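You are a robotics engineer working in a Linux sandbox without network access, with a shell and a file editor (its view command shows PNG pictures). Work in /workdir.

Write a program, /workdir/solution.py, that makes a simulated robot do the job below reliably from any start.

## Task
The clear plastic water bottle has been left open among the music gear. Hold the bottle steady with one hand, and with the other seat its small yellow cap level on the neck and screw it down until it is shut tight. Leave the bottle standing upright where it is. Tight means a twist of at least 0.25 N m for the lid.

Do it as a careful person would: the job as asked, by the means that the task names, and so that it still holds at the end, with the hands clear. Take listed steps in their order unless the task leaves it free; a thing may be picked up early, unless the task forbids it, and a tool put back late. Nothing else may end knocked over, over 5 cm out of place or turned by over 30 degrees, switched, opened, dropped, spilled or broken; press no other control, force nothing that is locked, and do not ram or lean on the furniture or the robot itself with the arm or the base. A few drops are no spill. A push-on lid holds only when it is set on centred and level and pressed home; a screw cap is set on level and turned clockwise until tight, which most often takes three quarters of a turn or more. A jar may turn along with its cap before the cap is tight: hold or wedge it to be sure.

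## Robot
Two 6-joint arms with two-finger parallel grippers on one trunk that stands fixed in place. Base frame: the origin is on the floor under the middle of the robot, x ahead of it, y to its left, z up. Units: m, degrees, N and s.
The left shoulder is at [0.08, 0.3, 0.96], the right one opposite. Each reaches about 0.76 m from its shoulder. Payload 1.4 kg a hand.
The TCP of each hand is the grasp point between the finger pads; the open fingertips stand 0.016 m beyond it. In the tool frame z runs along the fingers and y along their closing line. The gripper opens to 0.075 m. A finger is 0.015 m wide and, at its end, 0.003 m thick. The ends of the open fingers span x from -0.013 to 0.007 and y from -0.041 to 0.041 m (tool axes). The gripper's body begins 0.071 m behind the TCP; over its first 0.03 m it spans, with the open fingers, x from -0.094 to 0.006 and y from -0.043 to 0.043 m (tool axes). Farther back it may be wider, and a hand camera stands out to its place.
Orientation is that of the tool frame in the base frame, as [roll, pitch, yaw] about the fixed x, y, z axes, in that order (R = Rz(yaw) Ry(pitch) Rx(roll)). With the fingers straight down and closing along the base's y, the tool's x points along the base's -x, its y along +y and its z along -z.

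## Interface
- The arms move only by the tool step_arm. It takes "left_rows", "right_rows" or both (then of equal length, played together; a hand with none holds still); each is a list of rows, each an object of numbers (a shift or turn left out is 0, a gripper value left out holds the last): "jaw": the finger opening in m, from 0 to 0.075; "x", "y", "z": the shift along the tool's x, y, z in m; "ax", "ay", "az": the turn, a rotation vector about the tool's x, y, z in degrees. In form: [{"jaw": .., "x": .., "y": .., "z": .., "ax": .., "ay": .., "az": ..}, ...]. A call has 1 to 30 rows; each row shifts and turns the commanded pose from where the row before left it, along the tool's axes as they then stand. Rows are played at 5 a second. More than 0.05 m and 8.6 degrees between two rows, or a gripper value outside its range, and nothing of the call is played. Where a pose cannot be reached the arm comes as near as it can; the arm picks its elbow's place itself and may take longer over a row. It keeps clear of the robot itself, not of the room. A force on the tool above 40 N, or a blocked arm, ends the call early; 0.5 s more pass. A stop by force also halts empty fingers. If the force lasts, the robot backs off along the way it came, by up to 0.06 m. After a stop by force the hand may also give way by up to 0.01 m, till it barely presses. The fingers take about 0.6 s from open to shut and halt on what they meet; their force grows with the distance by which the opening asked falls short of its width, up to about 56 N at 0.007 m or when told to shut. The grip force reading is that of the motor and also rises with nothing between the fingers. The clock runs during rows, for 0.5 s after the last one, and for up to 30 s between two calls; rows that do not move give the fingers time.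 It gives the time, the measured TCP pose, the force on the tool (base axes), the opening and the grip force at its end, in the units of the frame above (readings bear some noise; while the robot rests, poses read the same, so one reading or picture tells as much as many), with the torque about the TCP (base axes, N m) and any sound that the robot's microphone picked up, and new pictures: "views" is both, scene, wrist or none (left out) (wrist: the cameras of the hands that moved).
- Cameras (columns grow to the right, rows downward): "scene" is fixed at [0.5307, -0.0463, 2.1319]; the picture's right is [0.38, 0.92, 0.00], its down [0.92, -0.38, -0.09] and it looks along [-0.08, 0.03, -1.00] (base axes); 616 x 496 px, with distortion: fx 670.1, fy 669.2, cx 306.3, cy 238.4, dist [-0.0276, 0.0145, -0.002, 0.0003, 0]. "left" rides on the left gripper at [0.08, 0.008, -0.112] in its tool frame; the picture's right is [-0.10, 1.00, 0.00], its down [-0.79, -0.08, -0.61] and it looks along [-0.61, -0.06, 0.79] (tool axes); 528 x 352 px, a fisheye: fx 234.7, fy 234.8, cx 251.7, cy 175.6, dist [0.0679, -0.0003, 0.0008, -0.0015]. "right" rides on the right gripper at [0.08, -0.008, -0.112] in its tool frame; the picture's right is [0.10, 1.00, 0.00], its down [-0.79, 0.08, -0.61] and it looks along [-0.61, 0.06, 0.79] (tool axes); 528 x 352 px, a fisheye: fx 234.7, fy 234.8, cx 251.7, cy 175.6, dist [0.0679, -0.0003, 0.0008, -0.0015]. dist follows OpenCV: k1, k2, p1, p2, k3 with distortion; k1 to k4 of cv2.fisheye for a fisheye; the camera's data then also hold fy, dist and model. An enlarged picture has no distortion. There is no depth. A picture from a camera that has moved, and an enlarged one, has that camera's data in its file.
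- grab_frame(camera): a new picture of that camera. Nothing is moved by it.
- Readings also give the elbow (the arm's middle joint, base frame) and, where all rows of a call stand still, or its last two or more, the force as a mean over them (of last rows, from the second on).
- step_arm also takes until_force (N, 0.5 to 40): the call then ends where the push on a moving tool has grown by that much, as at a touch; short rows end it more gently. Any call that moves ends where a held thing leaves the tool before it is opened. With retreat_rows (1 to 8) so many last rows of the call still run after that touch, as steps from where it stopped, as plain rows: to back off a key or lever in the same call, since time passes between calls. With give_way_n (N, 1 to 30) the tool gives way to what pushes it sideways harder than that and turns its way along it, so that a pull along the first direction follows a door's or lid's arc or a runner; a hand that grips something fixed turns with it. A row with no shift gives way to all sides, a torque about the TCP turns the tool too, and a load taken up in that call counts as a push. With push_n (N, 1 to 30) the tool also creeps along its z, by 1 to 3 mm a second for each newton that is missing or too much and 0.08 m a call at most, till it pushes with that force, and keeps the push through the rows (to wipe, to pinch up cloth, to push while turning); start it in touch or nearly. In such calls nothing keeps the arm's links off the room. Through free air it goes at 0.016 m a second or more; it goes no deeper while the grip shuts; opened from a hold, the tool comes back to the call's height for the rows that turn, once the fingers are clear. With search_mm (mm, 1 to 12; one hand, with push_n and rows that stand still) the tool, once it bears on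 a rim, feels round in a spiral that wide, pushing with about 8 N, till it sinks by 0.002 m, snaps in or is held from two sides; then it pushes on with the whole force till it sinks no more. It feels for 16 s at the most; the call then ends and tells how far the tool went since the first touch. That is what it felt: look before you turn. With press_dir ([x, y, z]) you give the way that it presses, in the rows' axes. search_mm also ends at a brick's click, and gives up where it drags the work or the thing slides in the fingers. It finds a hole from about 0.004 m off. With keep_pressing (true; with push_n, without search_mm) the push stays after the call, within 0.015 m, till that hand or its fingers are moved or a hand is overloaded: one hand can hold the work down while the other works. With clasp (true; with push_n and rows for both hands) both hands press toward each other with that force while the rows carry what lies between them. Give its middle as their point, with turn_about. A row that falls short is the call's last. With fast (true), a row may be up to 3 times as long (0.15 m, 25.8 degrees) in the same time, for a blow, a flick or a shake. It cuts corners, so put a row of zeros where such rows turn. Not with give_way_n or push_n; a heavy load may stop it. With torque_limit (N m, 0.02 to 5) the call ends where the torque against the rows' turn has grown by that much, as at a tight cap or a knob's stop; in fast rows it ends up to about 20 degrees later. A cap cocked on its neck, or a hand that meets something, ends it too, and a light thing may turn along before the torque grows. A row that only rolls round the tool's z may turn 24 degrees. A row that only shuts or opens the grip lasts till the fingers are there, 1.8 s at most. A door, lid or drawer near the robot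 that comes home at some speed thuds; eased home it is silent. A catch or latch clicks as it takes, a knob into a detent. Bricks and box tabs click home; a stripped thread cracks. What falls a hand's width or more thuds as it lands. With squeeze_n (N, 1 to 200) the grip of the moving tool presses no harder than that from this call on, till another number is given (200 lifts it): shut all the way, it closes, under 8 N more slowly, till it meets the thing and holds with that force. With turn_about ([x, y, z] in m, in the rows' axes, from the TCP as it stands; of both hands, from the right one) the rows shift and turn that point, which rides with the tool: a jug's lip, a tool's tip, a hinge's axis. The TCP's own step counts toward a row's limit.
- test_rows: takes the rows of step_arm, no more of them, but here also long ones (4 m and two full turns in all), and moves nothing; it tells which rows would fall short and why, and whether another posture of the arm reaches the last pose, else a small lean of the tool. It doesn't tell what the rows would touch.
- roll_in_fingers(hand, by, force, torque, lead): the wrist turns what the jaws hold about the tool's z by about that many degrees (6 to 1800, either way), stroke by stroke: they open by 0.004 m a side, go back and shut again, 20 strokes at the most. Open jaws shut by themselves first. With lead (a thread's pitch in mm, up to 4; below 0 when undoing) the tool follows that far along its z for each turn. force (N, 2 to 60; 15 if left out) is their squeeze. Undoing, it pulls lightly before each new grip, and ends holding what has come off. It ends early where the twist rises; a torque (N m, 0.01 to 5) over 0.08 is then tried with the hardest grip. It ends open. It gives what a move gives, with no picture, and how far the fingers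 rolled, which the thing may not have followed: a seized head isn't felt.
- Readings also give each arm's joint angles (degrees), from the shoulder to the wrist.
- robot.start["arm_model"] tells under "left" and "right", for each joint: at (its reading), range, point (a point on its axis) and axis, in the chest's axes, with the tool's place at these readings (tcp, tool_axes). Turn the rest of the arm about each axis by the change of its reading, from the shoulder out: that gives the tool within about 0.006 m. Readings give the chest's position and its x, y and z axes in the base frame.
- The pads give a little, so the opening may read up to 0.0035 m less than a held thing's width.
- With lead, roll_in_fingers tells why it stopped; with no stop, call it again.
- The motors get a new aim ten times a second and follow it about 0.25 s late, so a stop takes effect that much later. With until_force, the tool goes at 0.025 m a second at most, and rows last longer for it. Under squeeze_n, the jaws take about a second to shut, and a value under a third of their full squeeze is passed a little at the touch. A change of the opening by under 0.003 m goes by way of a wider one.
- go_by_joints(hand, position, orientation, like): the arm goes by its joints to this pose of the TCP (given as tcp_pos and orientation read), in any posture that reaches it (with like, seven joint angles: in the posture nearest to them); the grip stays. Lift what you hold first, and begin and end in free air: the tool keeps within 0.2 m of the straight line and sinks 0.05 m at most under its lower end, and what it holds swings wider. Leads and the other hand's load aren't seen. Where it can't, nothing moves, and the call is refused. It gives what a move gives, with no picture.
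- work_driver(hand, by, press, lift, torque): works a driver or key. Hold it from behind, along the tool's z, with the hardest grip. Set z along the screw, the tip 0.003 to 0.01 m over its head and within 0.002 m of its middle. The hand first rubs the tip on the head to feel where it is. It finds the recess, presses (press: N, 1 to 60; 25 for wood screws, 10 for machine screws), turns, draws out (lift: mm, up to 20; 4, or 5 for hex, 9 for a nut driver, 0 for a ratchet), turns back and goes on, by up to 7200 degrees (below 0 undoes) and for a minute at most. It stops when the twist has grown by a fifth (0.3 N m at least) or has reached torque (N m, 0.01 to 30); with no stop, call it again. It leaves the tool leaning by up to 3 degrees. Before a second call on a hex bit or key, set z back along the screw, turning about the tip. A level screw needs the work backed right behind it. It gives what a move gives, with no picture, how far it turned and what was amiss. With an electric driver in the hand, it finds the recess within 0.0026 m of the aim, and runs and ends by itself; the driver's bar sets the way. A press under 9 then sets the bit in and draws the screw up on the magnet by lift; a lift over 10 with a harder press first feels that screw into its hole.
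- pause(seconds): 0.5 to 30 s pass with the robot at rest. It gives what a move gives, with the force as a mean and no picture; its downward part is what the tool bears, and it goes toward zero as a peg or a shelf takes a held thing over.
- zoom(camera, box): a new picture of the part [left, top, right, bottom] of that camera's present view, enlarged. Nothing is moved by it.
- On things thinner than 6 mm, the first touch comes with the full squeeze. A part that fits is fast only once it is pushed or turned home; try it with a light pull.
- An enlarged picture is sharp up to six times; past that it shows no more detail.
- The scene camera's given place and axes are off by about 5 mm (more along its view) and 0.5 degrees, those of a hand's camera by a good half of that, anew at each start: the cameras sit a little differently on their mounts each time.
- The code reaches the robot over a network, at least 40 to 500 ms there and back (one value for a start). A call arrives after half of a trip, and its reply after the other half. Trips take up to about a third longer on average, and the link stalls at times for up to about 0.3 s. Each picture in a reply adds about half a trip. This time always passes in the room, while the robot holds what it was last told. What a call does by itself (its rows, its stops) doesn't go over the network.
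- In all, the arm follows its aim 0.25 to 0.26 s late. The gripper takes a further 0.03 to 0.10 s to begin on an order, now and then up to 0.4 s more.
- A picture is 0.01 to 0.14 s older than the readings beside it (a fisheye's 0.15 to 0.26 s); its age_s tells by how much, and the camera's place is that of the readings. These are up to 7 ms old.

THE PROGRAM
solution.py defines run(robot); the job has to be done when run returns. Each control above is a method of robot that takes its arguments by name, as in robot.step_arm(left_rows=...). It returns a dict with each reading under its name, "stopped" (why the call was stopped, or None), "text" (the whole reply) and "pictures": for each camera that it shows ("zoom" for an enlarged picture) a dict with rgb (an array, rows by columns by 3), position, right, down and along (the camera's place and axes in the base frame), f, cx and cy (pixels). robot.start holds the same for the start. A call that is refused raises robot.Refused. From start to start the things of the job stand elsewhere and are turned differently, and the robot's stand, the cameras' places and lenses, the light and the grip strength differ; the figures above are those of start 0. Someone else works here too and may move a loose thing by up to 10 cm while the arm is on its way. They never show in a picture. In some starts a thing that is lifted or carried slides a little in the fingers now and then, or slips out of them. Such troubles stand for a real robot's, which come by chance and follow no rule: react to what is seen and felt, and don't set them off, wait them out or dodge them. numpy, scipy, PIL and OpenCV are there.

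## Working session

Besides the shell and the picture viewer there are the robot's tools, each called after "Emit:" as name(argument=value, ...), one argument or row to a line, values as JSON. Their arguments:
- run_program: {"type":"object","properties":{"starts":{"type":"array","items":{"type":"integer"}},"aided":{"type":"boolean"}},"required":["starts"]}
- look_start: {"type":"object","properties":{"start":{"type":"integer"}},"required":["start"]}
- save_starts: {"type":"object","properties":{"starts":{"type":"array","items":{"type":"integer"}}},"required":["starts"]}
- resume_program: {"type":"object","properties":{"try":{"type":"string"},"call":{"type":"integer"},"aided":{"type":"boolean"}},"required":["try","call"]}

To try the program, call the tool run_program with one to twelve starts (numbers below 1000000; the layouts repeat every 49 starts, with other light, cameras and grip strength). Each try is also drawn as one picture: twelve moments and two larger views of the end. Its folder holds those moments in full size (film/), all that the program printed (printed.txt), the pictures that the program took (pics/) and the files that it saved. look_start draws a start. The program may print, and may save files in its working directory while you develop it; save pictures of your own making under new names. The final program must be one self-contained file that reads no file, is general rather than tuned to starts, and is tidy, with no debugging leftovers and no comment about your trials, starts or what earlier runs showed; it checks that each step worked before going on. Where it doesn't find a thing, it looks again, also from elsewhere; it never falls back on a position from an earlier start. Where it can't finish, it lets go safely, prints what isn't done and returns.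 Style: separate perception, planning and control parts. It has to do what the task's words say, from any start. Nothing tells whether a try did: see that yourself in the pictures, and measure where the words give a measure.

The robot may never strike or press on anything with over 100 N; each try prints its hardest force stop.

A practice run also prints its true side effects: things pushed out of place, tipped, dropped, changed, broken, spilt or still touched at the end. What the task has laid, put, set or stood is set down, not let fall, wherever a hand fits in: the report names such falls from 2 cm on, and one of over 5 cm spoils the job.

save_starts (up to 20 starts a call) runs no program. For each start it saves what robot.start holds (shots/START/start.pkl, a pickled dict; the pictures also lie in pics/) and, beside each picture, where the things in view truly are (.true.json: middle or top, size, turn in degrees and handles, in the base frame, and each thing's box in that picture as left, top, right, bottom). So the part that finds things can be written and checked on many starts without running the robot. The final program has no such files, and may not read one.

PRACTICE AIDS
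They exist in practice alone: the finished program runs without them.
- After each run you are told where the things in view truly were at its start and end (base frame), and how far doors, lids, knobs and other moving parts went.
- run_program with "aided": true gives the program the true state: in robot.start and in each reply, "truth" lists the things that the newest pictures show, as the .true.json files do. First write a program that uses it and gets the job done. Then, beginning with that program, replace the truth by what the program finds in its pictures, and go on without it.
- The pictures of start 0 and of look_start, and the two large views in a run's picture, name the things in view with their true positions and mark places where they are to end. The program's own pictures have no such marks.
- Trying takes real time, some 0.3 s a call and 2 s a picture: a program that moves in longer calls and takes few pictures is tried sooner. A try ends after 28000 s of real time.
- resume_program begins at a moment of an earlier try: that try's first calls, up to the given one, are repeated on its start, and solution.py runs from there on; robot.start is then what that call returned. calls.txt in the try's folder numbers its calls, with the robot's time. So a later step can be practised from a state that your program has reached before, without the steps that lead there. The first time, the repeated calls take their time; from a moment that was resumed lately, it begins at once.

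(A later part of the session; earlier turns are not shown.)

View /workdir/dev/m1.png

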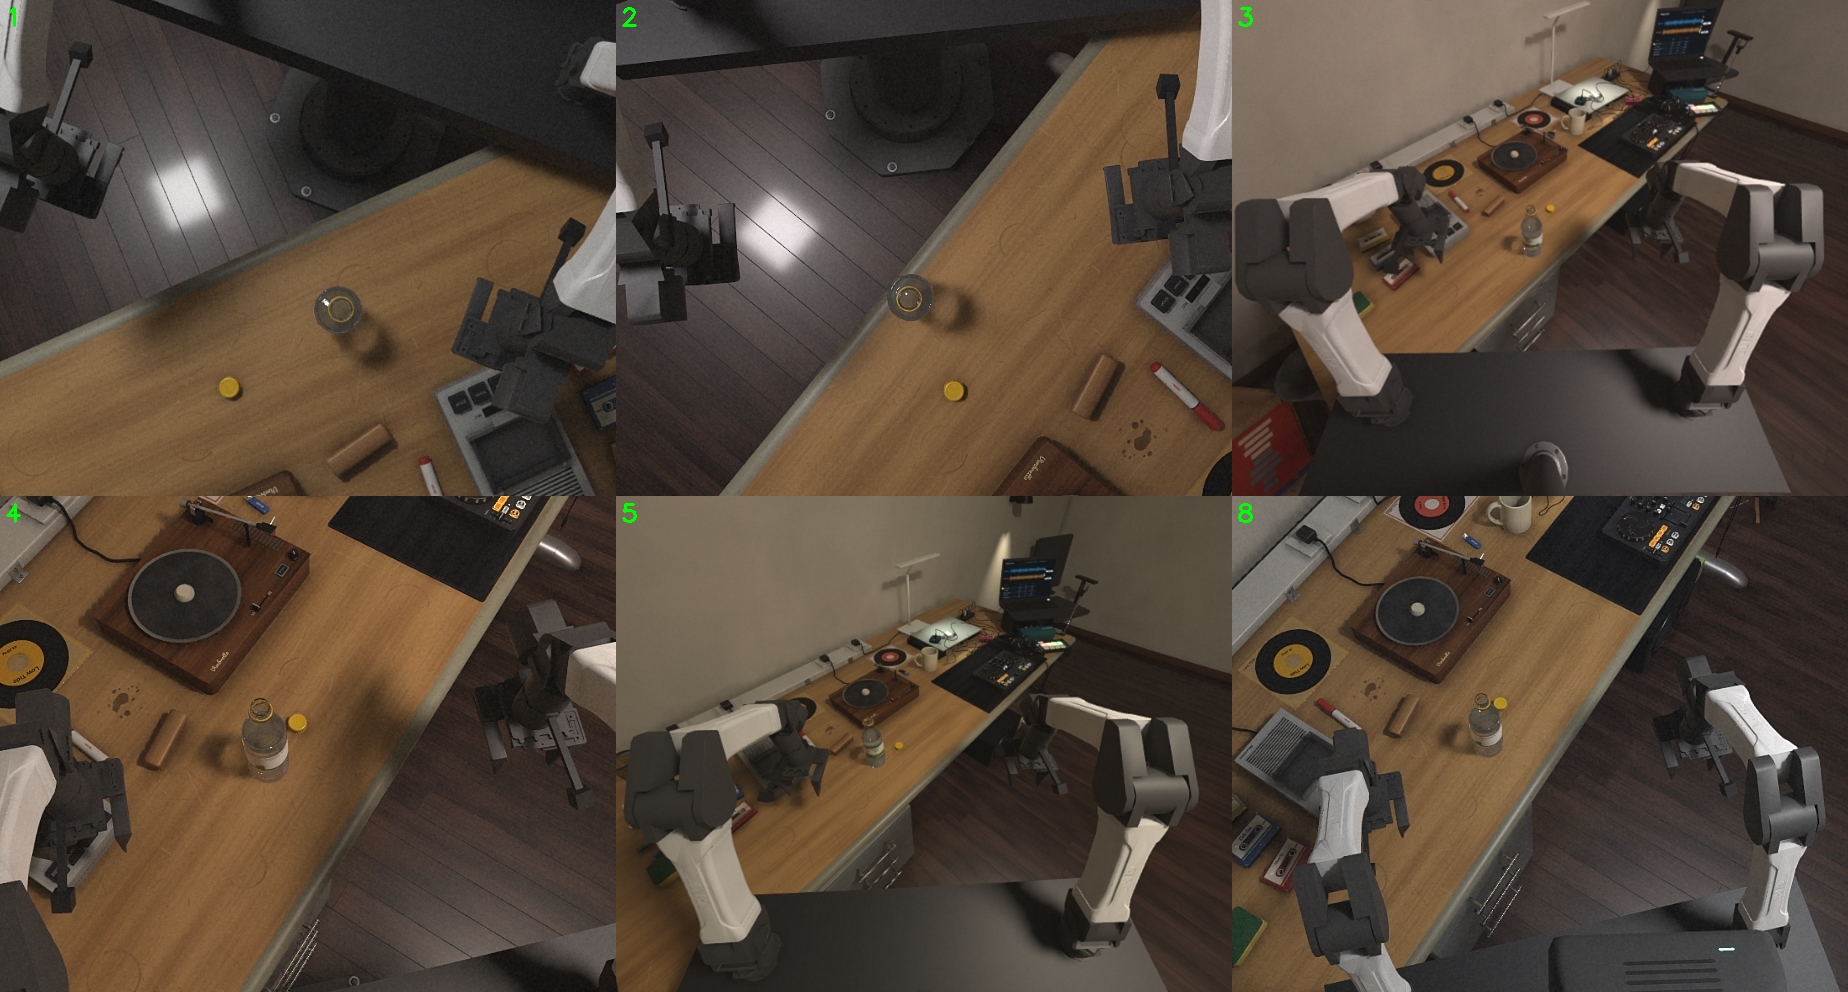

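View /workdir/dev/m2.png

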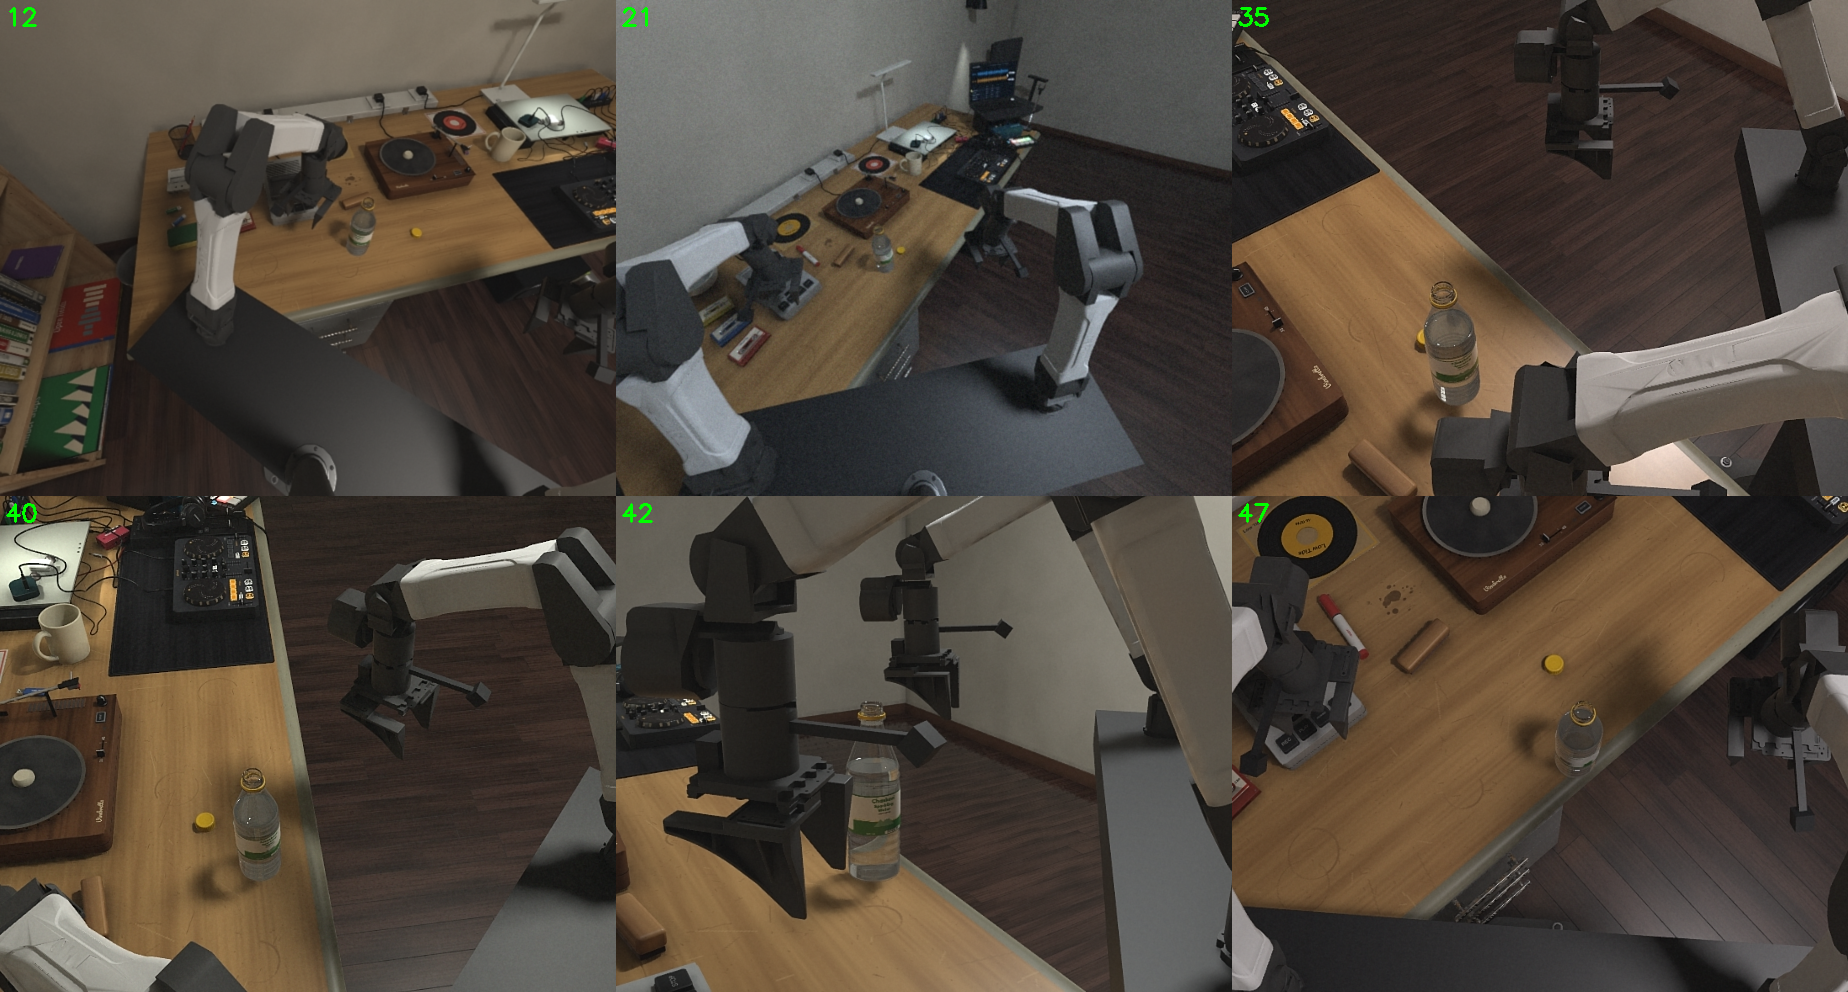

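```bash
cd /workdir; cat > dev/kin.py <<'E'
import numpy as np, pickle
from scipy.spatial.transform import Rotation as Rot
def rotv(v): return Rot.from_rotvec(v).as_matrix()
def rod(a,t):
    K=np.array([[0,-a[2],a[1]],[a[2],0,-a[0]],[-a[1],a[0],0]])
    return np.eye(3)+np.sin(t)*K+(1-np.cos(t))*K@K
IDX=[0,1,3,4,5,6]
class Kin:
    def __init__(s,start,hand):
        m=start['arm_model'][hand]
        s.at=np.radians(m['at'])[IDX]; s.rng=np.radians(m['range'])[IDX]
        s.pt=np.array(m['point'])[IDX]+np.array(start['chest position'])
        a=np.array(m['axis'])[IDX]; s.ax=a/np.linalg.norm(a,axis=1)[:,None]
        s.tcp=np.array(m['tcp'])+np.array(start['chest position'])
        s.R=Rot.from_matrix(np.array(m['tool_axes']).T).as_matrix()
    def fk(s,q):
        R=np.eye(3); t=np.zeros(3); P=[];A=[]
        for i in range(6):
            P.append(R@s.pt[i]+t); A.append(R@s.ax[i])
            Ri=rod(s.ax[i],q[i]-s.at[i]); t=t+R@(s.pt[i]-Ri@s.pt[i]); R=R@Ri
        return R@s.tcp+t,R@s.R,np.array(P),np.array(A)
    def ik(s,p,R,q0=None,margin=0):
        q=(s.at if q0 is None else q0).copy()
        for it in range(60):
            pp,RR,P,A=s.fk(q)
            e=np.r_[p-pp,0.3*Rot.from_matrix(R@RR.T).as_rotvec()]
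            if np.linalg.norm(e)<1e-4: return q
            J=np.vstack([np.cross(A,pp-P).T,0.3*A.T])
            dq=J.T@np.linalg.solve(J@J.T+1e-4*np.eye(6),e)
            dq*=min(1,0.4/np.abs(dq).max())
            q=np.clip(q+dq,s.rng[:,0]+margin,s.rng[:,1]-margin)
        return None
def toolR(az,lean):
    a=np.radians(az); l=np.radians(lean)
    h=np.array([np.cos(a),np.sin(a),0]); y=np.array([-np.sin(a),np.cos(a),0])
    z=np.sin(l)*h+np.array([0,0,-np.cos(l)])
    return np.column_stack([np.cross(y,z),y,z])
E
cat > dev/reach.py <<'E'
import sys; sys.path.insert(0,'dev')
from kin import *
st=pickle.load(open('shots/0/start.pkl','rb'))
K={h:Kin(st,h) for h in('left','right')}
print(K['left'].R)
for c in [(0.58,-0.014),(0.615,0.021),(0.615,-0.049),(0.651,0.057),(0.651,-0.014),(0.651,-0.085),(0.686,0.021),(0.686,-0.049)]:
  for h in K:
    k=K[h]; az0=np.degrees(np.arctan2(c[1]-k.pt[0][1],c[0]-k.pt[0][0]))
    out=[]
    for daz in(-30,-15,0,15,30):
        for lean in range(0,91,3):
            q=k.ik(np.array([*c,0.765]),toolR(az0+daz,lean))
            if q is not None: out.append((daz,lean,int(np.degrees(q[2]))));break
    print(c,h,round(az0),out)
print('neck')
for c in [(0.424,-0.057),(0.476,0.155),(0.535,0),(0.611,0.055),(0.59,-0.136),(0.589,0.135)]:
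  for h in K:
    k=K[h]; az0=np.degrees(np.arctan2(c[1]-k.pt[0][1],c[0]-k.pt[0][0]))
    out=[]
    for daz in(-60,-45,-30,0,30,45,60):
        ok=[lean for lean in range(0,91,5) if k.ik(np.array([*c,0.97]),toolR(az0+daz,lean)) is not None]
        out.append((daz,ok[0],ok[-1]) if ok else None)
    print(c,h,round(az0),out)
print('hold')
for c in [(0.424,-0.057),(0.476,0.155),(0.454,0.12),(0.535,0),(0.611,0.055),(0.59,-0.136),(0.589,0.135)]:
  for h in K:
    k=K[h]; az0=np.degrees(np.arctan2(c[1]-k.pt[0][1],c[0]-k.pt[0][0]))
    out=[]
    for back in(0,0.08):
      for daz in(-30,0,30):
        ok=[lean for lean in range(50,96,5) if k.ik(np.array([*c,0.86])-back*toolR(az0+daz,90)[:,2],toolR(az0+daz,lean)) is not None]
        out.append((daz,ok[0],ok[-1]) if ok else None)
    print(c,h,round(az0),out)
E
time python3 dev/reach.py
python3 - <<'E'
import json,collections,numpy as np
D=collections.defaultdict(list)
for s in range(49):
    seen=set()
    for c in ['scene','left','right']:
        for t in json.load(open(f'/workdir/shots/{s}/pics/000_{c}.true.json'))['things']:
            key=(t['name'],tuple(t['centre']))
            if key in seen: continue
            seen.add(key); D[t['name']].append(t['centre']+t.get('size',[0,0,0])+[t.get('yaw',0)])
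for k,v in D.items():
    v=np.array(v); print(k,len(v),v.min(0),v.max(0))
E
```

```text
[[-9.99938378e-01 -1.06700876e-04  1.11008683e-02]
 [-1.93286511e-04  9.99969568e-01 -7.79911705e-03]
 [-1.10996983e-02 -7.80078210e-03 -9.99907968e-01]]
(0.58, -0.014) left -31 [(-30, 33, 35), (-15, 30, 32), (0, 30, 36), (15, 30, 32), (30, 33, 35)]
(0.58, -0.014) right 29 [(-30, 27, 23), (-15, 27, 34), (0, 27, 37), (15, 27, 34), (30, 27, 23)]
(0.615, 0.021) left -27 [(-30, 36, 31), (-15, 33, 29), (0, 33, 34), (15, 33, 29), (30, 36, 31)]
(0.615, 0.021) right 30 [(-30, 42, 31), (-15, 39, 33), (0, 36, 17), (15, 39, 33), (30, 42, 31)]
(0.615, -0.049) left -32 [(-30, 45, 21), (-15, 42, 28), (0, 42, 34), (15, 42, 28), (30, 45, 21)]
(0.615, -0.049) right 24 [(-30, 33, 33), (-15, 30, 30), (0, 30, 33), (15, 30, 30), (30, 33, 33)]
(0.651, 0.057) left -22 [(-30, 42, 34), (-15, 39, 36), (0, 36, 24), (15, 39, 36), (30, 42, 34)]
(0.651, 0.057) right 31 [(-30, 57, 18), (-15, 54, 34), (0, 51, 29), (15, 54, 34), (30, 57, 18)]
(0.651, -0.014) left -28 [(-30, 51, 30), (-15, 45, 22), (0, 45, 31), (15, 45, 22), (30, 51, 30)]
(0.651, -0.014) right 26 [(-30, 45, 16), (-15, 42, 26), (0, 42, 33), (15, 42, 26), (30, 45, 16)]
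(0.651, -0.085) left -33 [(-30, 66, 30), (-15, 57, 24), (0, 57, 33), (15, 57, 24), (30, 66, 30)]
(0.651, -0.085) right 20 [(-30, 39, 34), (-15, 36, 35), (0, 33, 19), (15, 36, 35), (30, 39, 34)]
(0.686, 0.021) left -24 [(-30, 57, 30), (-15, 51, 29), (0, 48, 17), (15, 51, 29), (30, 57, 30)]
(0.686, 0.021) right 27 [(-30, 63, 21), (-15, 57, 28), (0, 54, 21), (15, 57, 28), (30, 63, 22)]
(0.686, -0.049) left -29 [(-30, 72, 27), (-15, 63, 30), (0, 60, 28), (15, 63, 30), (30, 72, 27)]
(0.686, -0.049) right 22 [(-30, 51, 17), (-15, 48, 31), (0, 45, 19), (15, 48, 31), (30, 51, 17)]
neck
(0.424, -0.057) left -44 [(-60, 30, 90), (-45, 25, 90), (-30, 25, 90), (0, 20, 90), (30, 25, 90), (45, 25, 90), (60, 30, 90)]
(0.424, -0.057) right 34 [(-60, 10, 90), (-45, 10, 90), (-30, 10, 90), (0, 10, 90), (30, 10, 90), (45, 10, 90), (60, 10, 90)]
(0.476, 0.155) left -19 [(-60, 10, 90), (-45, 10, 90), (-30, 10, 90), (0, 10, 90), (30, 10, 90), (45, 10, 90), (60, 10, 90)]
(0.476, 0.155) right 48 [(-60, 75, 90), (-45, 55, 90), (-30, 50, 90), (0, 45, 90), (30, 50, 90), (45, 55, 90), (60, 75, 90)]
(0.535, 0) left -32 [(-60, 55, 90), (-45, 40, 90), (-30, 35, 90), (0, 35, 90), (30, 35, 90), (45, 40, 90), (60, 55, 90)]
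(0.535, 0) right 32 [(-60, 55, 90), (-45, 40, 90), (-30, 35, 90), (0, 35, 90), (30, 35, 90), (45, 40, 90), (60, 55, 90)]
(0.611, 0.055) left -24 [(-60, 70, 90), (-45, 55, 90), (-30, 45, 90), (0, 40, 90), (30, 45, 90), (45, 55, 90), (60, 70, 90)]
(0.611, 0.055) right 33 [(-60, 85, 90), (-45, 70, 90), (-30, 60, 90), (0, 55, 90), (30, 60, 90), (45, 70, 90), (60, 85, 90)]
(0.59, -0.136) left -39 [None, (-45, 80, 90), (-30, 65, 90), (0, 60, 90), (30, 65, 90), (45, 80, 90), None]
(0.59, -0.136) right 17 [(-60, 50, 90), (-45, 40, 90), (-30, 35, 90), (0, 30, 90), (30, 35, 90), (45, 40, 90), (60, 50, 90)]
(0.589, 0.135) left -17 [(-60, 50, 90), (-45, 40, 90), (-30, 35, 90), (0, 30, 90), (30, 35, 90), (45, 40, 90), (60, 50, 90)]
(0.589, 0.135) right 39 [None, (-45, 80, 90), (-30, 65, 90), (0, 60, 90), (30, 65, 90), (45, 80, 90), None]
hold
(0.424, -0.057) left -44 [(-30, 50, 90), (0, 50, 85), (30, 50, 90), (-30, 50, 85), (0, 50, 80), (30, 50, 85)]
(0.424, -0.057) right 34 [(-30, 50, 85), (0, 50, 80), (30, 50, 85), (-30, 50, 80), (0, 50, 75), (30, 50, 80)]
(0.476, 0.155) left -19 [(-30, 50, 85), (0, 50, 80), (30, 50, 85), (-30, 50, 80), (0, 50, 75), (30, 50, 80)]
(0.476, 0.155) right 48 [(-30, 50, 95), (0, 50, 95), (30, 50, 95), (-30, 50, 95), (0, 50, 90), (30, 50, 95)]
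(0.454, 0.12) left -25 [(-30, 50, 85), (0, 50, 80), (30, 50, 85), (-30, 50, 80), (0, 50, 75), (30, 50, 80)]
(0.454, 0.12) right 47 [(-30, 50, 95), (0, 50, 95), (30, 50, 95), (-30, 50, 90), (0, 50, 85), (30, 50, 90)]
(0.535, 0) left -32 [(-30, 50, 95), (0, 50, 90), (30, 50, 95), (-30, 50, 90), (0, 50, 85), (30, 50, 90)]
(0.535, 0) right 32 [(-30, 50, 95), (0, 50, 90), (30, 50, 95), (-30, 50, 90), (0, 50, 85), (30, 50, 90)]
(0.611, 0.055) left -24 [(-30, 50, 95), (0, 50, 95), (30, 50, 95), (-30, 50, 90), (0, 50, 90), (30, 50, 90)]
(0.611, 0.055) right 33 [(-30, 50, 95), (0, 50, 95), (30, 50, 95), (-30, 50, 95), (0, 50, 95), (30, 50, 95)]
(0.59, -0.136) left -39 [(-30, 60, 95), (0, 55, 95), (30, 60, 95), (-30, 50, 95), (0, 50, 95), (30, 50, 95)]
(0.59, -0.136) right 17 [(-30, 50, 95), (0, 50, 90), (30, 50, 95), (-30, 50, 90), (0, 50, 85), (30, 50, 90)]
(0.589, 0.135) left -17 [(-30, 50, 95), (0, 50, 90), (30, 50, 95), (-30, 50, 90), (0, 50, 85), (30, 50, 90)]
(0.589, 0.135) right 39 [(-30, 60, 95), (0, 55, 95), (30, 60, 95), (-30, 50, 95), (0, 50, 95), (30, 50, 95)]
water bottle 49 [ 4.24e-01 -1.36e-01  8.56e-01  6.40e-02  6.40e-02  2.13e-01 -1.75e+02] [6.11e-01 1.55e-01 8.56e-01 6.40e-02 6.40e-02 2.13e-01 1.75e+02]
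tape record key 43 [0.408 0.306 0.793 0.    0.    0.    0.   ] [0.514 0.448 0.793 0.    0.    0.    0.   ]
tape play key 49 [0.431 0.284 0.793 0.    0.    0.    0.   ] [0.537 0.425 0.793 0.    0.    0.    0.   ]
tape rewind key 49 [0.453 0.261 0.793 0.    0.    0.    0.   ] [0.559 0.402 0.793 0.    0.    0.    0.   ]
tape stop key 49 [0.476 0.238 0.793 0.    0.    0.    0.   ] [0.582 0.38  0.793 0.    0.    0.    0.   ]
tape recorder lid 49 [0.5   0.33  0.807 0.    0.    0.    0.   ] [0.606 0.471 0.807 0.    0.    0.    0.   ]
cassette 147 [ 3.18e-01  4.03e-01  7.56e-01  1.00e-01  6.40e-02  1.20e-02 -5.50e+01] [ 5.59e-01  6.79e-01  7.56e-01  1.00e-01  6.40e-02  1.20e-02 -3.70e+01]
tape recorder 49 [  0.516   0.346   0.778   0.148   0.258   0.056 -45.   ] [  0.622   0.488   0.778   0.148   0.258   0.056 -45.   ]
marker pen 49 [6.26e-01 2.65e-01 7.59e-01 1.35e-01 2.00e-02 1.80e-02 4.00e+01] [7.32e-01 4.07e-01 7.59e-01 1.35e-01 2.00e-02 1.80e-02 4.00e+01]
velvet record brush 49 [ 5.94e-01  1.27e-01  7.63e-01  1.00e-01  3.00e-02  2.70e-02 -3.50e+01] [ 7.00e-01  2.69e-01  7.63e-01  1.00e-01  3.00e-02  2.70e-02 -3.50e+01]
sponge 49 [0.194 0.506 0.766 0.    0.    0.    0.   ] [0.301 0.647 0.766 0.    0.    0.    0.   ]
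lid 49 [ 5.80e-01 -8.50e-02  7.56e-01  3.20e-02  3.20e-02  1.30e-02 -4.50e+01] [ 6.86e-01  5.70e-02  7.56e-01  3.20e-02  3.20e-02  1.30e-02 -4.50e+01]
rechargeable battery 61 [ 2.69e-01  5.75e-01  7.57e-01  5.00e-02  1.50e-02  1.50e-02 -3.50e+01] [ 0.36   0.727  0.757  0.05   0.015  0.015 -5.   ]
top desk drawers desk drawer 36 [0.389 0.22  0.504 0.    0.    0.    0.   ] [0.495 0.29  0.504 0.    0.    0.    0.   ]
cereal bowl 2 [  0.569   0.689   0.784   0.15    0.148   0.068 -45.   ] [  0.569   0.689   0.784   0.15    0.148   0.068 -45.   ]
real	0m24.246s
user	0m24.186s
sys	0m0.060s
```

```bash
cd /workdir; cat > dev/lib0.py <<'E'
import numpy as np, pickle, cv2, time
from scipy.spatial.transform import Rotation as Rot
def toolR(az,lean):
    a=np.radians(az); l=np.radians(lean)
    h=np.array([np.cos(a),np.sin(a),0]); y=np.array([-np.sin(a),np.cos(a),0])
    z=np.sin(l)*h+np.array([0,0,-np.cos(l)])
    return np.column_stack([np.cross(y,z),y,z])
np.set_printoptions(precision=4,suppress=True,linewidth=200)
LOG=[]
def pose(r,h): return np.array(r[h+'_tcp_pos']),Rot.from_euler('xyz',r[h+'_orientation'],degrees=True).as_matrix()
class Arm:
    def __init__(s,robot,h):
        s.rb=robot;s.h=h;s.r=robot.start;s.p,s.R=pose(s.r,h)
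    def rows(s,p,R,v=0.03,w=7,nmin=1):
        rv=Rot.from_matrix(s.R.T@R).as_rotvec()
        n=max(nmin,int(np.ceil(max(np.linalg.norm(p-s.p)/v,np.degrees(np.linalg.norm(rv))/w))))
        out=[];Rc=s.R
        for i in range(n):
            d=Rc.T@(p-s.p)/n; a=np.degrees(rv/n)
            out.append(dict(x=d[0],y=d[1],z=d[2],ax=a[0],ay=a[1],az=a[2])); Rc=Rc@Rot.from_rotvec(rv/n).as_matrix()
        return [{k:float(x) for k,x in o.items()} for o in out]
    def go(s,p,R=None,v=0.03,w=7,jaw=None,tag='',nmin=1,**kw):
        p=np.array(p,float); R=s.R if R is None else R
        rows=s.rows(p,R,v,w,nmin)
        if jaw is not None: rows[0]['jaw']=jaw
        for i in range(0,len(rows),30):
            s.r=s.rb.step_arm(**{s.h+'_rows':rows[i:i+30]},**kw)
        s.p,s.R=p,R
        s.rep(tag); return s.r
    def rep(s,tag=''):
        pm,Rm=pose(s.r,s.h)
        print(tag,s.h,'t',s.r['clock'],'meas',pm,'err mm',(pm-s.p)*1e3,'rot',np.degrees(Rot.from_matrix(Rm@s.R.T).as_rotvec()).round(1),'F',s.r[s.h+'_contact_force'],'T',s.r[s.h+'_torque'],'gap',s.r[s.h+'_finger_gap'],s.r[s.h+'_finger_force'],'q',s.r[s.h+'_joint angles'],'stop',s.r['stopped'])
        LOG.append((tag,s.r))
def proj(c,P):
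    P=np.atleast_2d(P)-c['position']; X=np.c_[P@c['right'],P@c['down'],P@c['along']]
    if c.get('model')=='fisheye':
        r=np.hypot(X[:,0],X[:,1]); t=np.arctan2(r,X[:,2]); k=c['dist']
        td=t*(1+k[0]*t**2+k[1]*t**4+k[2]*t**6+k[3]*t**8); x=X[:,0]/r*td; y=X[:,1]/r*td
    else:
        x=X[:,0]/X[:,2];y=X[:,1]/X[:,2]
        if 'dist' in c:
            k1,k2,p1,p2,k3=c['dist']; r2=x*x+y*y; g=1+k1*r2+k2*r2**2+k3*r2**3
            x,y=x*g+2*p1*x*y+p2*(r2+2*x*x), y*g+p1*(r2+2*y*y)+2*p2*x*y
    return np.c_[c['f']*x+c['cx'],c.get('fy',c['f'])*y+c['cy']]
def zoom(robot,cam,c,P,half,tag=''):
    u,v=proj(c,P)[0]
    H,W=c['rgb'].shape[:2]
    u=np.clip(u,half,W-half);v=np.clip(v,half,H-half)
    r=robot.zoom(camera=cam,box=[int(u-half),int(v-half),int(u+half),int(v+half)])
    LOG.append((tag,r)); return r
def truth(r,name):
    T=r['truth']
    if isinstance(T,dict): T=T.get('things',T)
    for t in T:
        if t['name']==name: return t
def save(): pickle.dump(LOG,open('log.pkl','wb'))
E
cat > dev/e1.py <<'E'
def run(robot):
    st=robot.start; LOG.append(('start',st))
    print(type(st['truth']), str(st['truth'])[:600])
    B=np.array(truth(st,'water bottle')['centre']); C=np.array(truth(st,'lid')['centre'])
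    sc=st['pictures']['scene']
    r=zoom(robot,'scene',sc,B+[0,0,.09],45); print(r['text']); print({k:(v if k!='rgb' else v.shape) for k,v in r['pictures']['zoom'].items()})
    R=Arm(robot,'right'); L=Arm(robot,'left')
    R.go(R.p+[0,0,0.05],tag='up'); print(R.r['text'])
    az=np.degrees(np.arctan2(C[1]+0.3,C[0]-0.06))
    h=toolR(az,90)[:,2]
    R.go(C+[0,0,0.12]-0.08*h,toolR(az,55),tag='pre',views='both'); print(R.r['text'])
    zoom(robot,'right',R.r['pictures']['right'],C,44)
    R.go(C+[0,0,0.05]-0.0*h,toolR(az,55),tag='above',views='both')
    zoom(robot,'right',R.r['pictures']['right'],C,44)
    zoom(robot,'scene',sc,R.r['pictures']['right']['position'],45)
    for d in ([0,0.001,0],[0,0.001,0],[0,0.001,0],[0,0.001,0],[0,0.001,0],[0,-0.001,0],[0,-0.001,0],[0,-0.001,0],[0,-0.001,0],[0,-0.001,0],[0,0,.001],[0,0,.001],[0,0,.001],[0,0,.001],[0,0,.001]):
        R.go(R.p+d,tag='small')
    R.go(R.p+[0,0,-0.07],v=0.004,until_force=8,tag='down',views='both'); print(R.r['text'])
    zoom(robot,'right',R.r['pictures']['right'],C,60)
    zoom(robot,'scene',sc,C,60)
    R.go(R.p,tag='still');R.go(R.p+[0,0,0.01],tag='up1');R.go(R.p+[0,0,0.06],tag='up')
    save()
E
cat dev/lib0.py dev/e1.py > solution.py
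```

```text
(no output)
```

Emit:
run_program(
  starts=[16],
  aided=true,
)

```text
start 16: the program ran to its end; ended at 22 s after 28 calls; force stops 2, the hardest at 40 N; side effects: none; picture: runs/005_start16/film.png
truly, at the start (base frame, m): water bottle middle [0.532, 0.054, 0.856], turned 97.0 degrees; tape record key middle [0.514, 0.412, 0.793], slid to -0.0 (shut 0.0, open 0.002); tape play key middle [0.537, 0.39, 0.793], slid to -0.0 (shut 0.0, open 0.002); tape rewind key middle [0.559, 0.367, 0.793], slid to -0.0 (shut 0.0, open 0.002); tape stop key middle [0.582, 0.344, 0.793], slid to -0.0 (shut 0.0, open 0.002); cassette middle [0.424, 0.509, 0.756], turned -37.0 degrees; tape recorder lid middle [0.606, 0.436, 0.807], turned to -0.0 degrees (shut 0.0, open 100.0); tape recorder middle [0.622, 0.453, 0.778], turned -45.0 degrees; cassette middle [0.491, 0.576, 0.756], turned -46.0 degrees; velvet record brush middle [0.7, 0.233, 0.763], turned -35.0 degrees; sponge middle [0.301, 0.612, 0.766]; marker pen middle [0.732, 0.371, 0.759], turned 40.0 degrees; top desk drawers desk drawer middle [0.495, 0.255, 0.504], slid to 0.0 (shut 0.0, open 0.385); cassette middle [0.559, 0.643, 0.756], turned -55.0 degrees; lid middle [0.686, 0.021, 0.756], turned -45.0 degrees
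truly, at the end (base frame, m): water bottle middle [0.532, 0.054, 0.856], turned 97.0 degrees; lid middle [0.686, 0.021, 0.756], turned -45.0 degrees; tape record key middle [0.514, 0.412, 0.793], slid to -0.0 (shut 0.0, open 0.002); tape play key middle [0.537, 0.39, 0.793], slid to -0.0 (shut 0.0, open 0.002); tape rewind key middle [0.559, 0.367, 0.793], slid to -0.0 (shut 0.0, open 0.002); tape stop key middle [0.582, 0.344, 0.793], slid to -0.0 (shut 0.0, open 0.002); speed switch middle [0.889, 0.047, 0.806], slid to 0.0 (shut 0.0, open 0.03); velvet record brush middle [0.7, 0.233, 0.763], turned -35.0 degrees; cassette middle [0.424, 0.509, 0.756], turned -37.0 degrees; tape recorder lid middle [0.606, 0.436, 0.807], turned to -0.0 degrees (shut 0.0, open 100.0); tape recorder middle [0.622, 0.453, 0.778], turned -45.0 degrees; cassette middle [0.491, 0.576, 0.756], turned -46.0 degrees; platter middle [0.939, 0.161, 0.807], turned to -0.0 degrees (shut 0.0, open 360.0); record player middle [0.962, 0.127, 0.804], turned -45.0 degrees; sponge middle [0.301, 0.612, 0.766]; marker pen middle [0.732, 0.371, 0.759], turned 40.0 degrees
truly, parts that move: tape record key slides from 0 (shut) to 2 (open) mm: -0 at the start, -0 to -0 on the way, -0 at the end; tape play key slides from 0 (shut) to 2 (open) mm: -0 at the start, -0 to -0 on the way, -0 at the end; tape rewind key slides from 0 (shut) to 2 (open) mm: -0 at the start, -0 to -0 on the way, -0 at the end; tape stop key slides from 0 (shut) to 2 (open) mm: -0 at the start, -0 to -0 on the way, -0 at the end; tape recorder lid turns from 0 (shut) to 100 (open) degrees: -0 at the start, -0 to -0 on the way, -0 at the end; top desk drawers desk drawer slides from 0 (shut) to 385 (open) mm: 0 at the start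, 0 to 0 on the way, 0 at the end; speed switch slides from 0 (shut) to 30 (open) mm: 0 at the start, 0 to 0 on the way, 0 at the end; record player start key slides from 0 (shut) to 2 (open) mm: -0 at the start, -0 to -0 on the way, -0 at the end
top None
small right t 17.0 meas [0.6785 0.0146 0.7953] err mm [ -7.5  -6.4 -14.7] rot [-0.7  2.6 -0.2] F [-10.4, -5.3, 2.6] T [0.01, -0.01, -0.02] gap 0.075 0.0 q [26.9, 79.9, 0.0, 30.6, 17.2, 89.7, 0.4] stop None
small right t 17.8 meas [0.6778 0.0146 0.7958] err mm [ -8.2  -6.4 -15.2] rot [-0.8  2.7 -0.3] F [-10.9, -5.7, 1.2] T [0.01, -0.08, -0.05] gap 0.075 0.1 q [26.9, 79.9, 0.0, 30.4, 17.5, 89.7, 0.4] stop None
down right t 18.9 meas [0.6772 0.0139 0.7929] err mm [-8.8 -7.1 51.9] rot [-1.   3.1 -0.3] F [3.8, 1.9, -0.4] T [-0.03, 0.05, -0.01] gap 0.075 0.1 q [26.9, 80.2, 0.0, 30.1, 17.8, 89.7, 0.4] stop stopped in row 3 (right hand): the force on the tool changed by as much as was asked; the commanded pose now lies on the row's line, as far along as the tool got
clock: 18.9
left_tcp_pos: [0.3973, 0.2966, 0.8855]
left_orientation: [-179.7, 0.2, 179.2]
left_contact_force: [-1.3, 0.4, -0.1]
left_torque: [-0.02, -0.01, 0.01]
left_finger_gap: 0.075
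left_finger_force: 0.2
left_joint angles: [0.5, 26.7, 0.0, 93.2, 59.9, 89.7, -0.3]
left_elbow: [0.198, 0.299, 1.1961]
right_tcp_pos: [0.6772, 0.0139, 0.7929]
right_orientation: [179.2, 51.8, -153.8]
right_contact_force: [3.8, 1.9, -0.4]
right_torque: [-0.03, 0.05, -0.01]
right_finger_gap: 0.075
right_finger_force: 0.1
right_joint angles: [26.9, 80.2, 0.0, 30.1, 17.8, 89.7, 0.4]
right_elbow: [0.31, -0.173, 1.005]
right joints allow a turn about the tool's z of: [120.0, -120.0]
chest position: [0.0, -0.0002, 0.96]
chest axes: [[1.0, 0.0, 0.0], [0.0, 1.0, 0.0], [0.0, 0.0, 1.0]]
stops so far: 1, the hardest at 40 N
stopped in row 3 (right hand): the force on the tool changed by as much as was asked; the commanded pose now lies on the row's line, as far along as the tool got
still right t 19.9 meas [0.6788 0.0148 0.8017] err mm [-7.2 -6.2 60.7] rot [-0.7  2.7 -0.2] F [-10.8, -6.5, 0.3] T [0.03, -0.05, 0.0] gap 0.075 0.0 q [26.9, 79.7, 0.0, 29.5, 18.4, 89.7, 0.4] stop None
up1 right t 20.6 meas [0.6815 0.016  0.8185] err mm [-4.5 -5.  67.5] rot [-0.4  1.9 -0.2] F [-13.1, -6.4, 1.7] T [0.05, -0.11, 0.0] gap 0.075 0.0 q [26.9, 79.3, 0.0, 27.1, 20.5, 89.7, 0.4] stop None
up right t 21.7 meas [0.6651 0.0081 0.7979] err mm [-20.9 -12.9 -13.1] rot [-3.   7.1 -0.2] F [-15.6, -7.8, -1.7] T [0.0, 0.05, 0.0] gap 0.075 0.1 q [26.9, 80.4, 0.0, 25.9, 26.5, 89.7, 0.4] stop stopped in row 3 (right hand): the force on the tool passed its limit at 40 N (the readings are from after the stop); the commanded pose is now the measured one
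```

```bash
cd /workdir; ls runs/005_start16 runs/005_start16/pics; cut -c1-420 runs/005_start16/printed.txt | grep -v '^left_\|^chest' | head -90; cat runs/005_start16/calls.txt | cut -c1-200 | head
```

```text
runs/005_start16:
calls.txt
film
film.png
log.pkl
pics
printed.txt
solution.py

runs/005_start16/pics:
000_left.json
000_left.png
000_right.json
000_right.png
000_scene.json
000_scene.png
001_zoom.json
001_zoom.png
003_right.json
003_right.png
003_scene.json
003_scene.png
004_zoom.json
004_zoom.png
005_right.json
005_right.png
005_scene.json
005_scene.png
006_zoom.json
006_zoom.png
007_zoom.json
007_zoom.png
025_right.json
025_right.png
025_scene.json
025_scene.png
026_zoom.json
026_zoom.png
027_zoom.json
027_zoom.png
<class 'list'> [{'name': 'water bottle', 'centre': [0.532, 0.054, 0.856], 'size': [0.064, 0.064, 0.213], 'yaw': 97.0, 'tilt': 0, 'foot_top_z': [0.75, 0.963]}, {'name': 'tape record key', 'centre': [0.514, 0.412, 0.793], 'handles': [[0.514, 0.412, 0.796]], 'moves': 'slides', 'axis': [0.0, 0.0, -1.0], 'now': -0.0, 'shut_open': [0.0, 0.002]}, {'name': 'tape play key', 'centre': [0.537, 0.39, 0.793], 'handles': [[0.537, 
5.54 times; it has an f, cx and cy of its own
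{'position': array([0.5876, 0.0748, 1.7843]), 'right': array([-0.3959,  0.9183,  0.    ]), 'down': array([ 0.9042,  0.3898, -0.1744]), 'along': array([-0.1602, -0.069 , -0.9847]), 'f': 3712.7, 'cx': 298.5, 'cy': -136.7, 'age_s': 0.028, 'rgb': (500, 616, 3)}
up right t 1.1 meas [ 0.3964 -0.303   0.9275] err mm [-2.1  0.2 -7.4] rot [-0.  1. -0.] F [-0.1, -0.3, -2.8] T [-0.04, -0.05, 0.02] gap 0.075 0.0 q [-0.3, 25.2, 0.0, 85.7, 69.6, 90.4, -0.2] stop None
clock: 1.1
right_tcp_pos: [0.3964, -0.303, 0.9275]
right_orientation: [-179.6, -0.6, 180.0]
right_contact_force: [-0.1, -0.3, -2.8]
right_torque: [-0.04, -0.05, 0.02]
right_finger_gap: 0.075
right_finger_force: 0.0
right_joint angles: [-0.3, 25.2, 0.0, 85.7, 69.6, 90.4, -0.2]
right_elbow: [0.192, -0.3011, 1.1992]
right joints allow a turn about the tool's z of: [120.0, -120.0]
pre right t 4.3 meas [ 0.6122 -0.0157  0.8796] err mm [-2.6134 -0.197   3.6   ] rot [ 0.2  0.3 -0.2] F [0.7, 1.4, 0.4] T [-0.01, 0.11, -0.03] gap 0.075 0.0 q [27.2, 47.0, 0.0, 76.6, 1.6, 90.0, 0.4] stop None
clock: 4.3
right_tcp_pos: [0.6122, -0.0157, 0.8796]
right_orientation: [179.4, 54.8, -153.5]
right_contact_force: [0.7, 1.4, 0.4]
right_torque: [-0.01, 0.11, -0.03]
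right_finger_gap: 0.075
right_finger_force: 0.0
right_joint angles: [27.2, 47.0, 0.0, 76.6, 1.6, 90.0, 0.4]
right_elbow: [0.2499, -0.203, 1.14]
right joints allow a turn about the tool's z of: [120.0, -120.0]
above right t 5.8 meas [0.6915 0.0238 0.8225] err mm [ 5.5  2.8 16.5] rot [ 1.1 -1.6 -0.2] F [-3.8, -2.9, 0.9] T [0.05, -0.08, 0.0] gap 0.075 0.1 q [27.1, 80.8, 0.0, 25.6, 16.8, 89.9, 0.3] stop None
small right t 6.8 meas [0.7004 0.029  0.8524] err mm [14.4  7.  46.4] rot [ 2.9 -4.9 -0.2] F [-10.5, -6.1, 5.7] T [0.11, 0.08, 0.05] gap 0.075 0.1 q [27.2, 79.8, 0.0, 23.7, 15.9, 90.0, 0.3] stop None
small right t 7.6 meas [0.6916 0.0245 0.8228] err mm [ 5.6  1.5 16.8] rot [ 1.2 -1.5 -0.2] F [-11.6, -5.6, 2.2] T [0.02, -0.01, 0.01] gap 0.075 0.1 q [27.2, 81.3, 0.0, 24.6, 17.2, 90.0, 0.3] stop None
small right t 8.3 meas [0.6866 0.022  0.8073] err mm [ 0.6 -2.   1.3] rot [ 0.2  0.3 -0.1] F [-21.5, -10.6, 2.4] T [0.09, -0.08, 0.0] gap 0.075 0.1 q [27.2, 82.3, 0.0, 24.6, 18.3, 89.9, 0.3] stop None
small right t 9.2 meas [0.6748 0.0161 0.7748] err mm [-11.2  -8.9 -31.2] rot [-1.4  3.8 -0.1] F [13.0, 7.0, -4.0] T [-0.04, 0.09, 0.02] gap 0.075 0.0 q [27.2, 83.1, 0.0, 27.8, 18.1, 89.8, 0.4] stop stopped in row 1 (right hand): the force on the tool passed its limit at 40 N (the readings are from after the stop); the commanded pose is now the measured one
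small right t 10.2 meas [0.6795 0.0189 0.7888] err mm [ -6.5  -7.1 -17.2] rot [-0.8  2.5 -0.2] F [-8.9, -5.0, 1.6] T [0.02, -0.1, 0.01] gap 0.075 0.1 q [27.2, 83.0, 0.0, 25.8, 18.9, 89.8, 0.4] stop None
small right t 10.9 meas [0.679  0.0183 0.787 ] err mm [ -7.   -6.7 -19. ] rot [-1.   2.9 -0.2] F [9.2, 3.7, -2.1] T [-0.05, 0.09, 0.03] gap 0.075 0.1 q [27.1, 83.4, 0.0, 25.2, 19.4, 89.8, 0.4] stop None
small right t 11.7 meas [0.6777 0.017  0.7834] err mm [ -8.3  -7.  -22.6] rot [-1.1  3.3 -0.1] F [10.4, 5.3, -0.6] T [-0.02, 0.16, 0.04] gap 0.075 0.0 q [27.1, 83.2, 0.0, 26.1, 19.1, 89.8, 0.4] stop None
small right t 12.4 meas [0.6772 0.0161 0.7833] err mm [ -8.8  -6.9 -22.7] rot [-1.1  3.3 -0.2] F [8.7, 5.5, -0.1] T [0.03, 0.12, 0.03] gap 0.075 0.1 q [27.0, 82.8, 0.0, 26.9, 18.8, 89.7, 0.4] stop None
small right t 13.2 meas [0.6767 0.0148 0.7831] err mm [ -9.3  -7.2 -22.9] rot [-1.2  3.5 -0.2] F [8.2, 4.3, -0.6] T [0.0, 0.13, 0.02] gap 0.075 0.2 q [27.0, 82.2, 0.0, 28.0, 18.5, 89.7, 0.4] stop None
small right t 14.0 meas [0.676  0.0142 0.783 ] err mm [-10.   -6.8 -23. ] rot [-1.2  3.5 -0.2] F [11.8, 6.4, 0.5] T [0.02, 0.17, 0.04] gap 0.075 0.0 q [26.9, 81.5, 0.0, 29.3, 17.8, 89.7, 0.4] stop None
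small right t 14.7 meas [0.6753 0.0129 0.7834] err mm [-10.7  -8.1 -23.6] rot [-1.2  3.5 -0.3] F [10.6, 5.1, -1.6] T [-0.03, 0.15, -0.02] gap 0.075 0.2 q [26.8, 80.5, 0.0, 31.5, 16.8, 89.6, 0.4] stop None
small right t 15.5 meas [0.6748 0.0132 0.7838] err mm [-11.2  -7.8 -24.2] rot [-1.2  3.5 -0.3] F [1.9, 1.3, -1.8] T [0.05, 0.01, 0.0] gap 0.075 0.0 q [26.9, 80.2, 0.0, 31.9, 16.6, 89.7, 0.4] stop None
small right t 16.2 meas [0.6749 0.0128 0.7836] err mm [-11.1  -8.2 -25.4] rot [-1.2  3.5 -0.3] F [-7.7, -2.7, -0.1] T [0.03, -0.04, -0.03] gap 0.075 0.1 q [26.9, 80.2, 0.0, 31.9, 16.6, 89.7, 0.4] stop None
small right t 17.0 meas [0.6785 0.0146 0.7953] err mm [ -7.5  -6.4 -14.7] rot [-0.7  2.6 -0.2] F [-10.4, -5.3, 2.6] T [0.01, -0.01, -0.02] gap 0.075 0.0 q [26.9, 79.9, 0.0, 30.6, 17.2, 89.7, 0.4] stop None
small right t 17.8 meas [0.6778 0.0146 0.7958] err mm [ -8.2  -6.4 -15.2] rot [-0.8  2.7 -0.3] F [-10.9, -5.7, 1.2] T [0.01, -0.08, -0.05] gap 0.075 0.1 q [26.9, 79.9, 0.0, 30.4, 17.5, 89.7, 0.4] stop None
down right t 18.9 meas [0.6772 0.0139 0.7929] err mm [-8.8 -7.1 51.9] rot [-1.   3.1 -0.3] F [3.8, 1.9, -0.4] T [-0.03, 0.05, -0.01] gap 0.075 0.1 q [26.9, 80.2, 0.0, 30.1, 17.8, 89.7, 0.4] stop stopped in row 3 (right hand): the force on the tool changed by as much as was asked; the commanded pose now lies on the row's line, as far along as the tool got
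clock: 18.9
right_tcp_pos: [0.6772, 0.0139, 0.7929]
right_orientation: [179.2, 51.8, -153.8]
right_contact_force: [3.8, 1.9, -0.4]
right_torque: [-0.03, 0.05, -0.01]
right_finger_gap: 0.075
right_finger_force: 0.1
right_joint angles: [26.9, 80.2, 0.0, 30.1, 17.8, 89.7, 0.4]
right_elbow: [0.31, -0.173, 1.005]
right joints allow a turn about the tool's z of: [120.0, -120.0]
stops so far: 1, the hardest at 40 N
stopped in row 3 (right hand): the force on the tool changed by as much as was asked; the commanded pose now lies on the row's line, as far along as the tool got
still right t 19.9 meas [0.6788 0.0148 0.8017] err mm [-7.2 -6.2 60.7] rot [-0.7  2.7 -0.2] F [-10.8, -6.5, 0.3] T [0.03, -0.05, 0.0] gap 0.075 0.0 q [26.9, 79.7, 0.0, 29.5, 18.4, 89.7, 0.4] stop None
up1 right t 20.6 meas [0.6815 0.016  0.8185] err mm [-4.5 -5.  67.5] rot [-0.4  1.9 -0.2] F [-13.1, -6.4, 1.7] T [0.05, -0.11, 0.0] gap 0.075 0.0 q [26.9, 79.3, 0.0, 27.1, 20.5, 89.7, 0.4] stop None
up right t 21.7 meas [0.6651 0.0081 0.7979] err mm [-20.9 -12.9 -13.1] rot [-3.   7.1 -0.2] F [-15.6, -7.8, -1.7] T [0.0, 0.05, 0.0] gap 0.075 0.1 q [26.9, 80.4, 0.0, 25.9, 26.5, 89.7, 0.4] stop stopped in row 3 (right hand): the force on the tool passed its limit at 40 N (the readings are from after the stop); the commanded pose is now the measured one
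1 0.1 s zoom
2 1.1 s step_arm
3 4.3 s step_arm
4 4.4 s zoom
5 5.8 s step_arm
6 5.9 s zoom
7 6.0 s zoom
8 6.8 s step_arm
9 7.6 s step_arm
10 8.3 s step_arm
```

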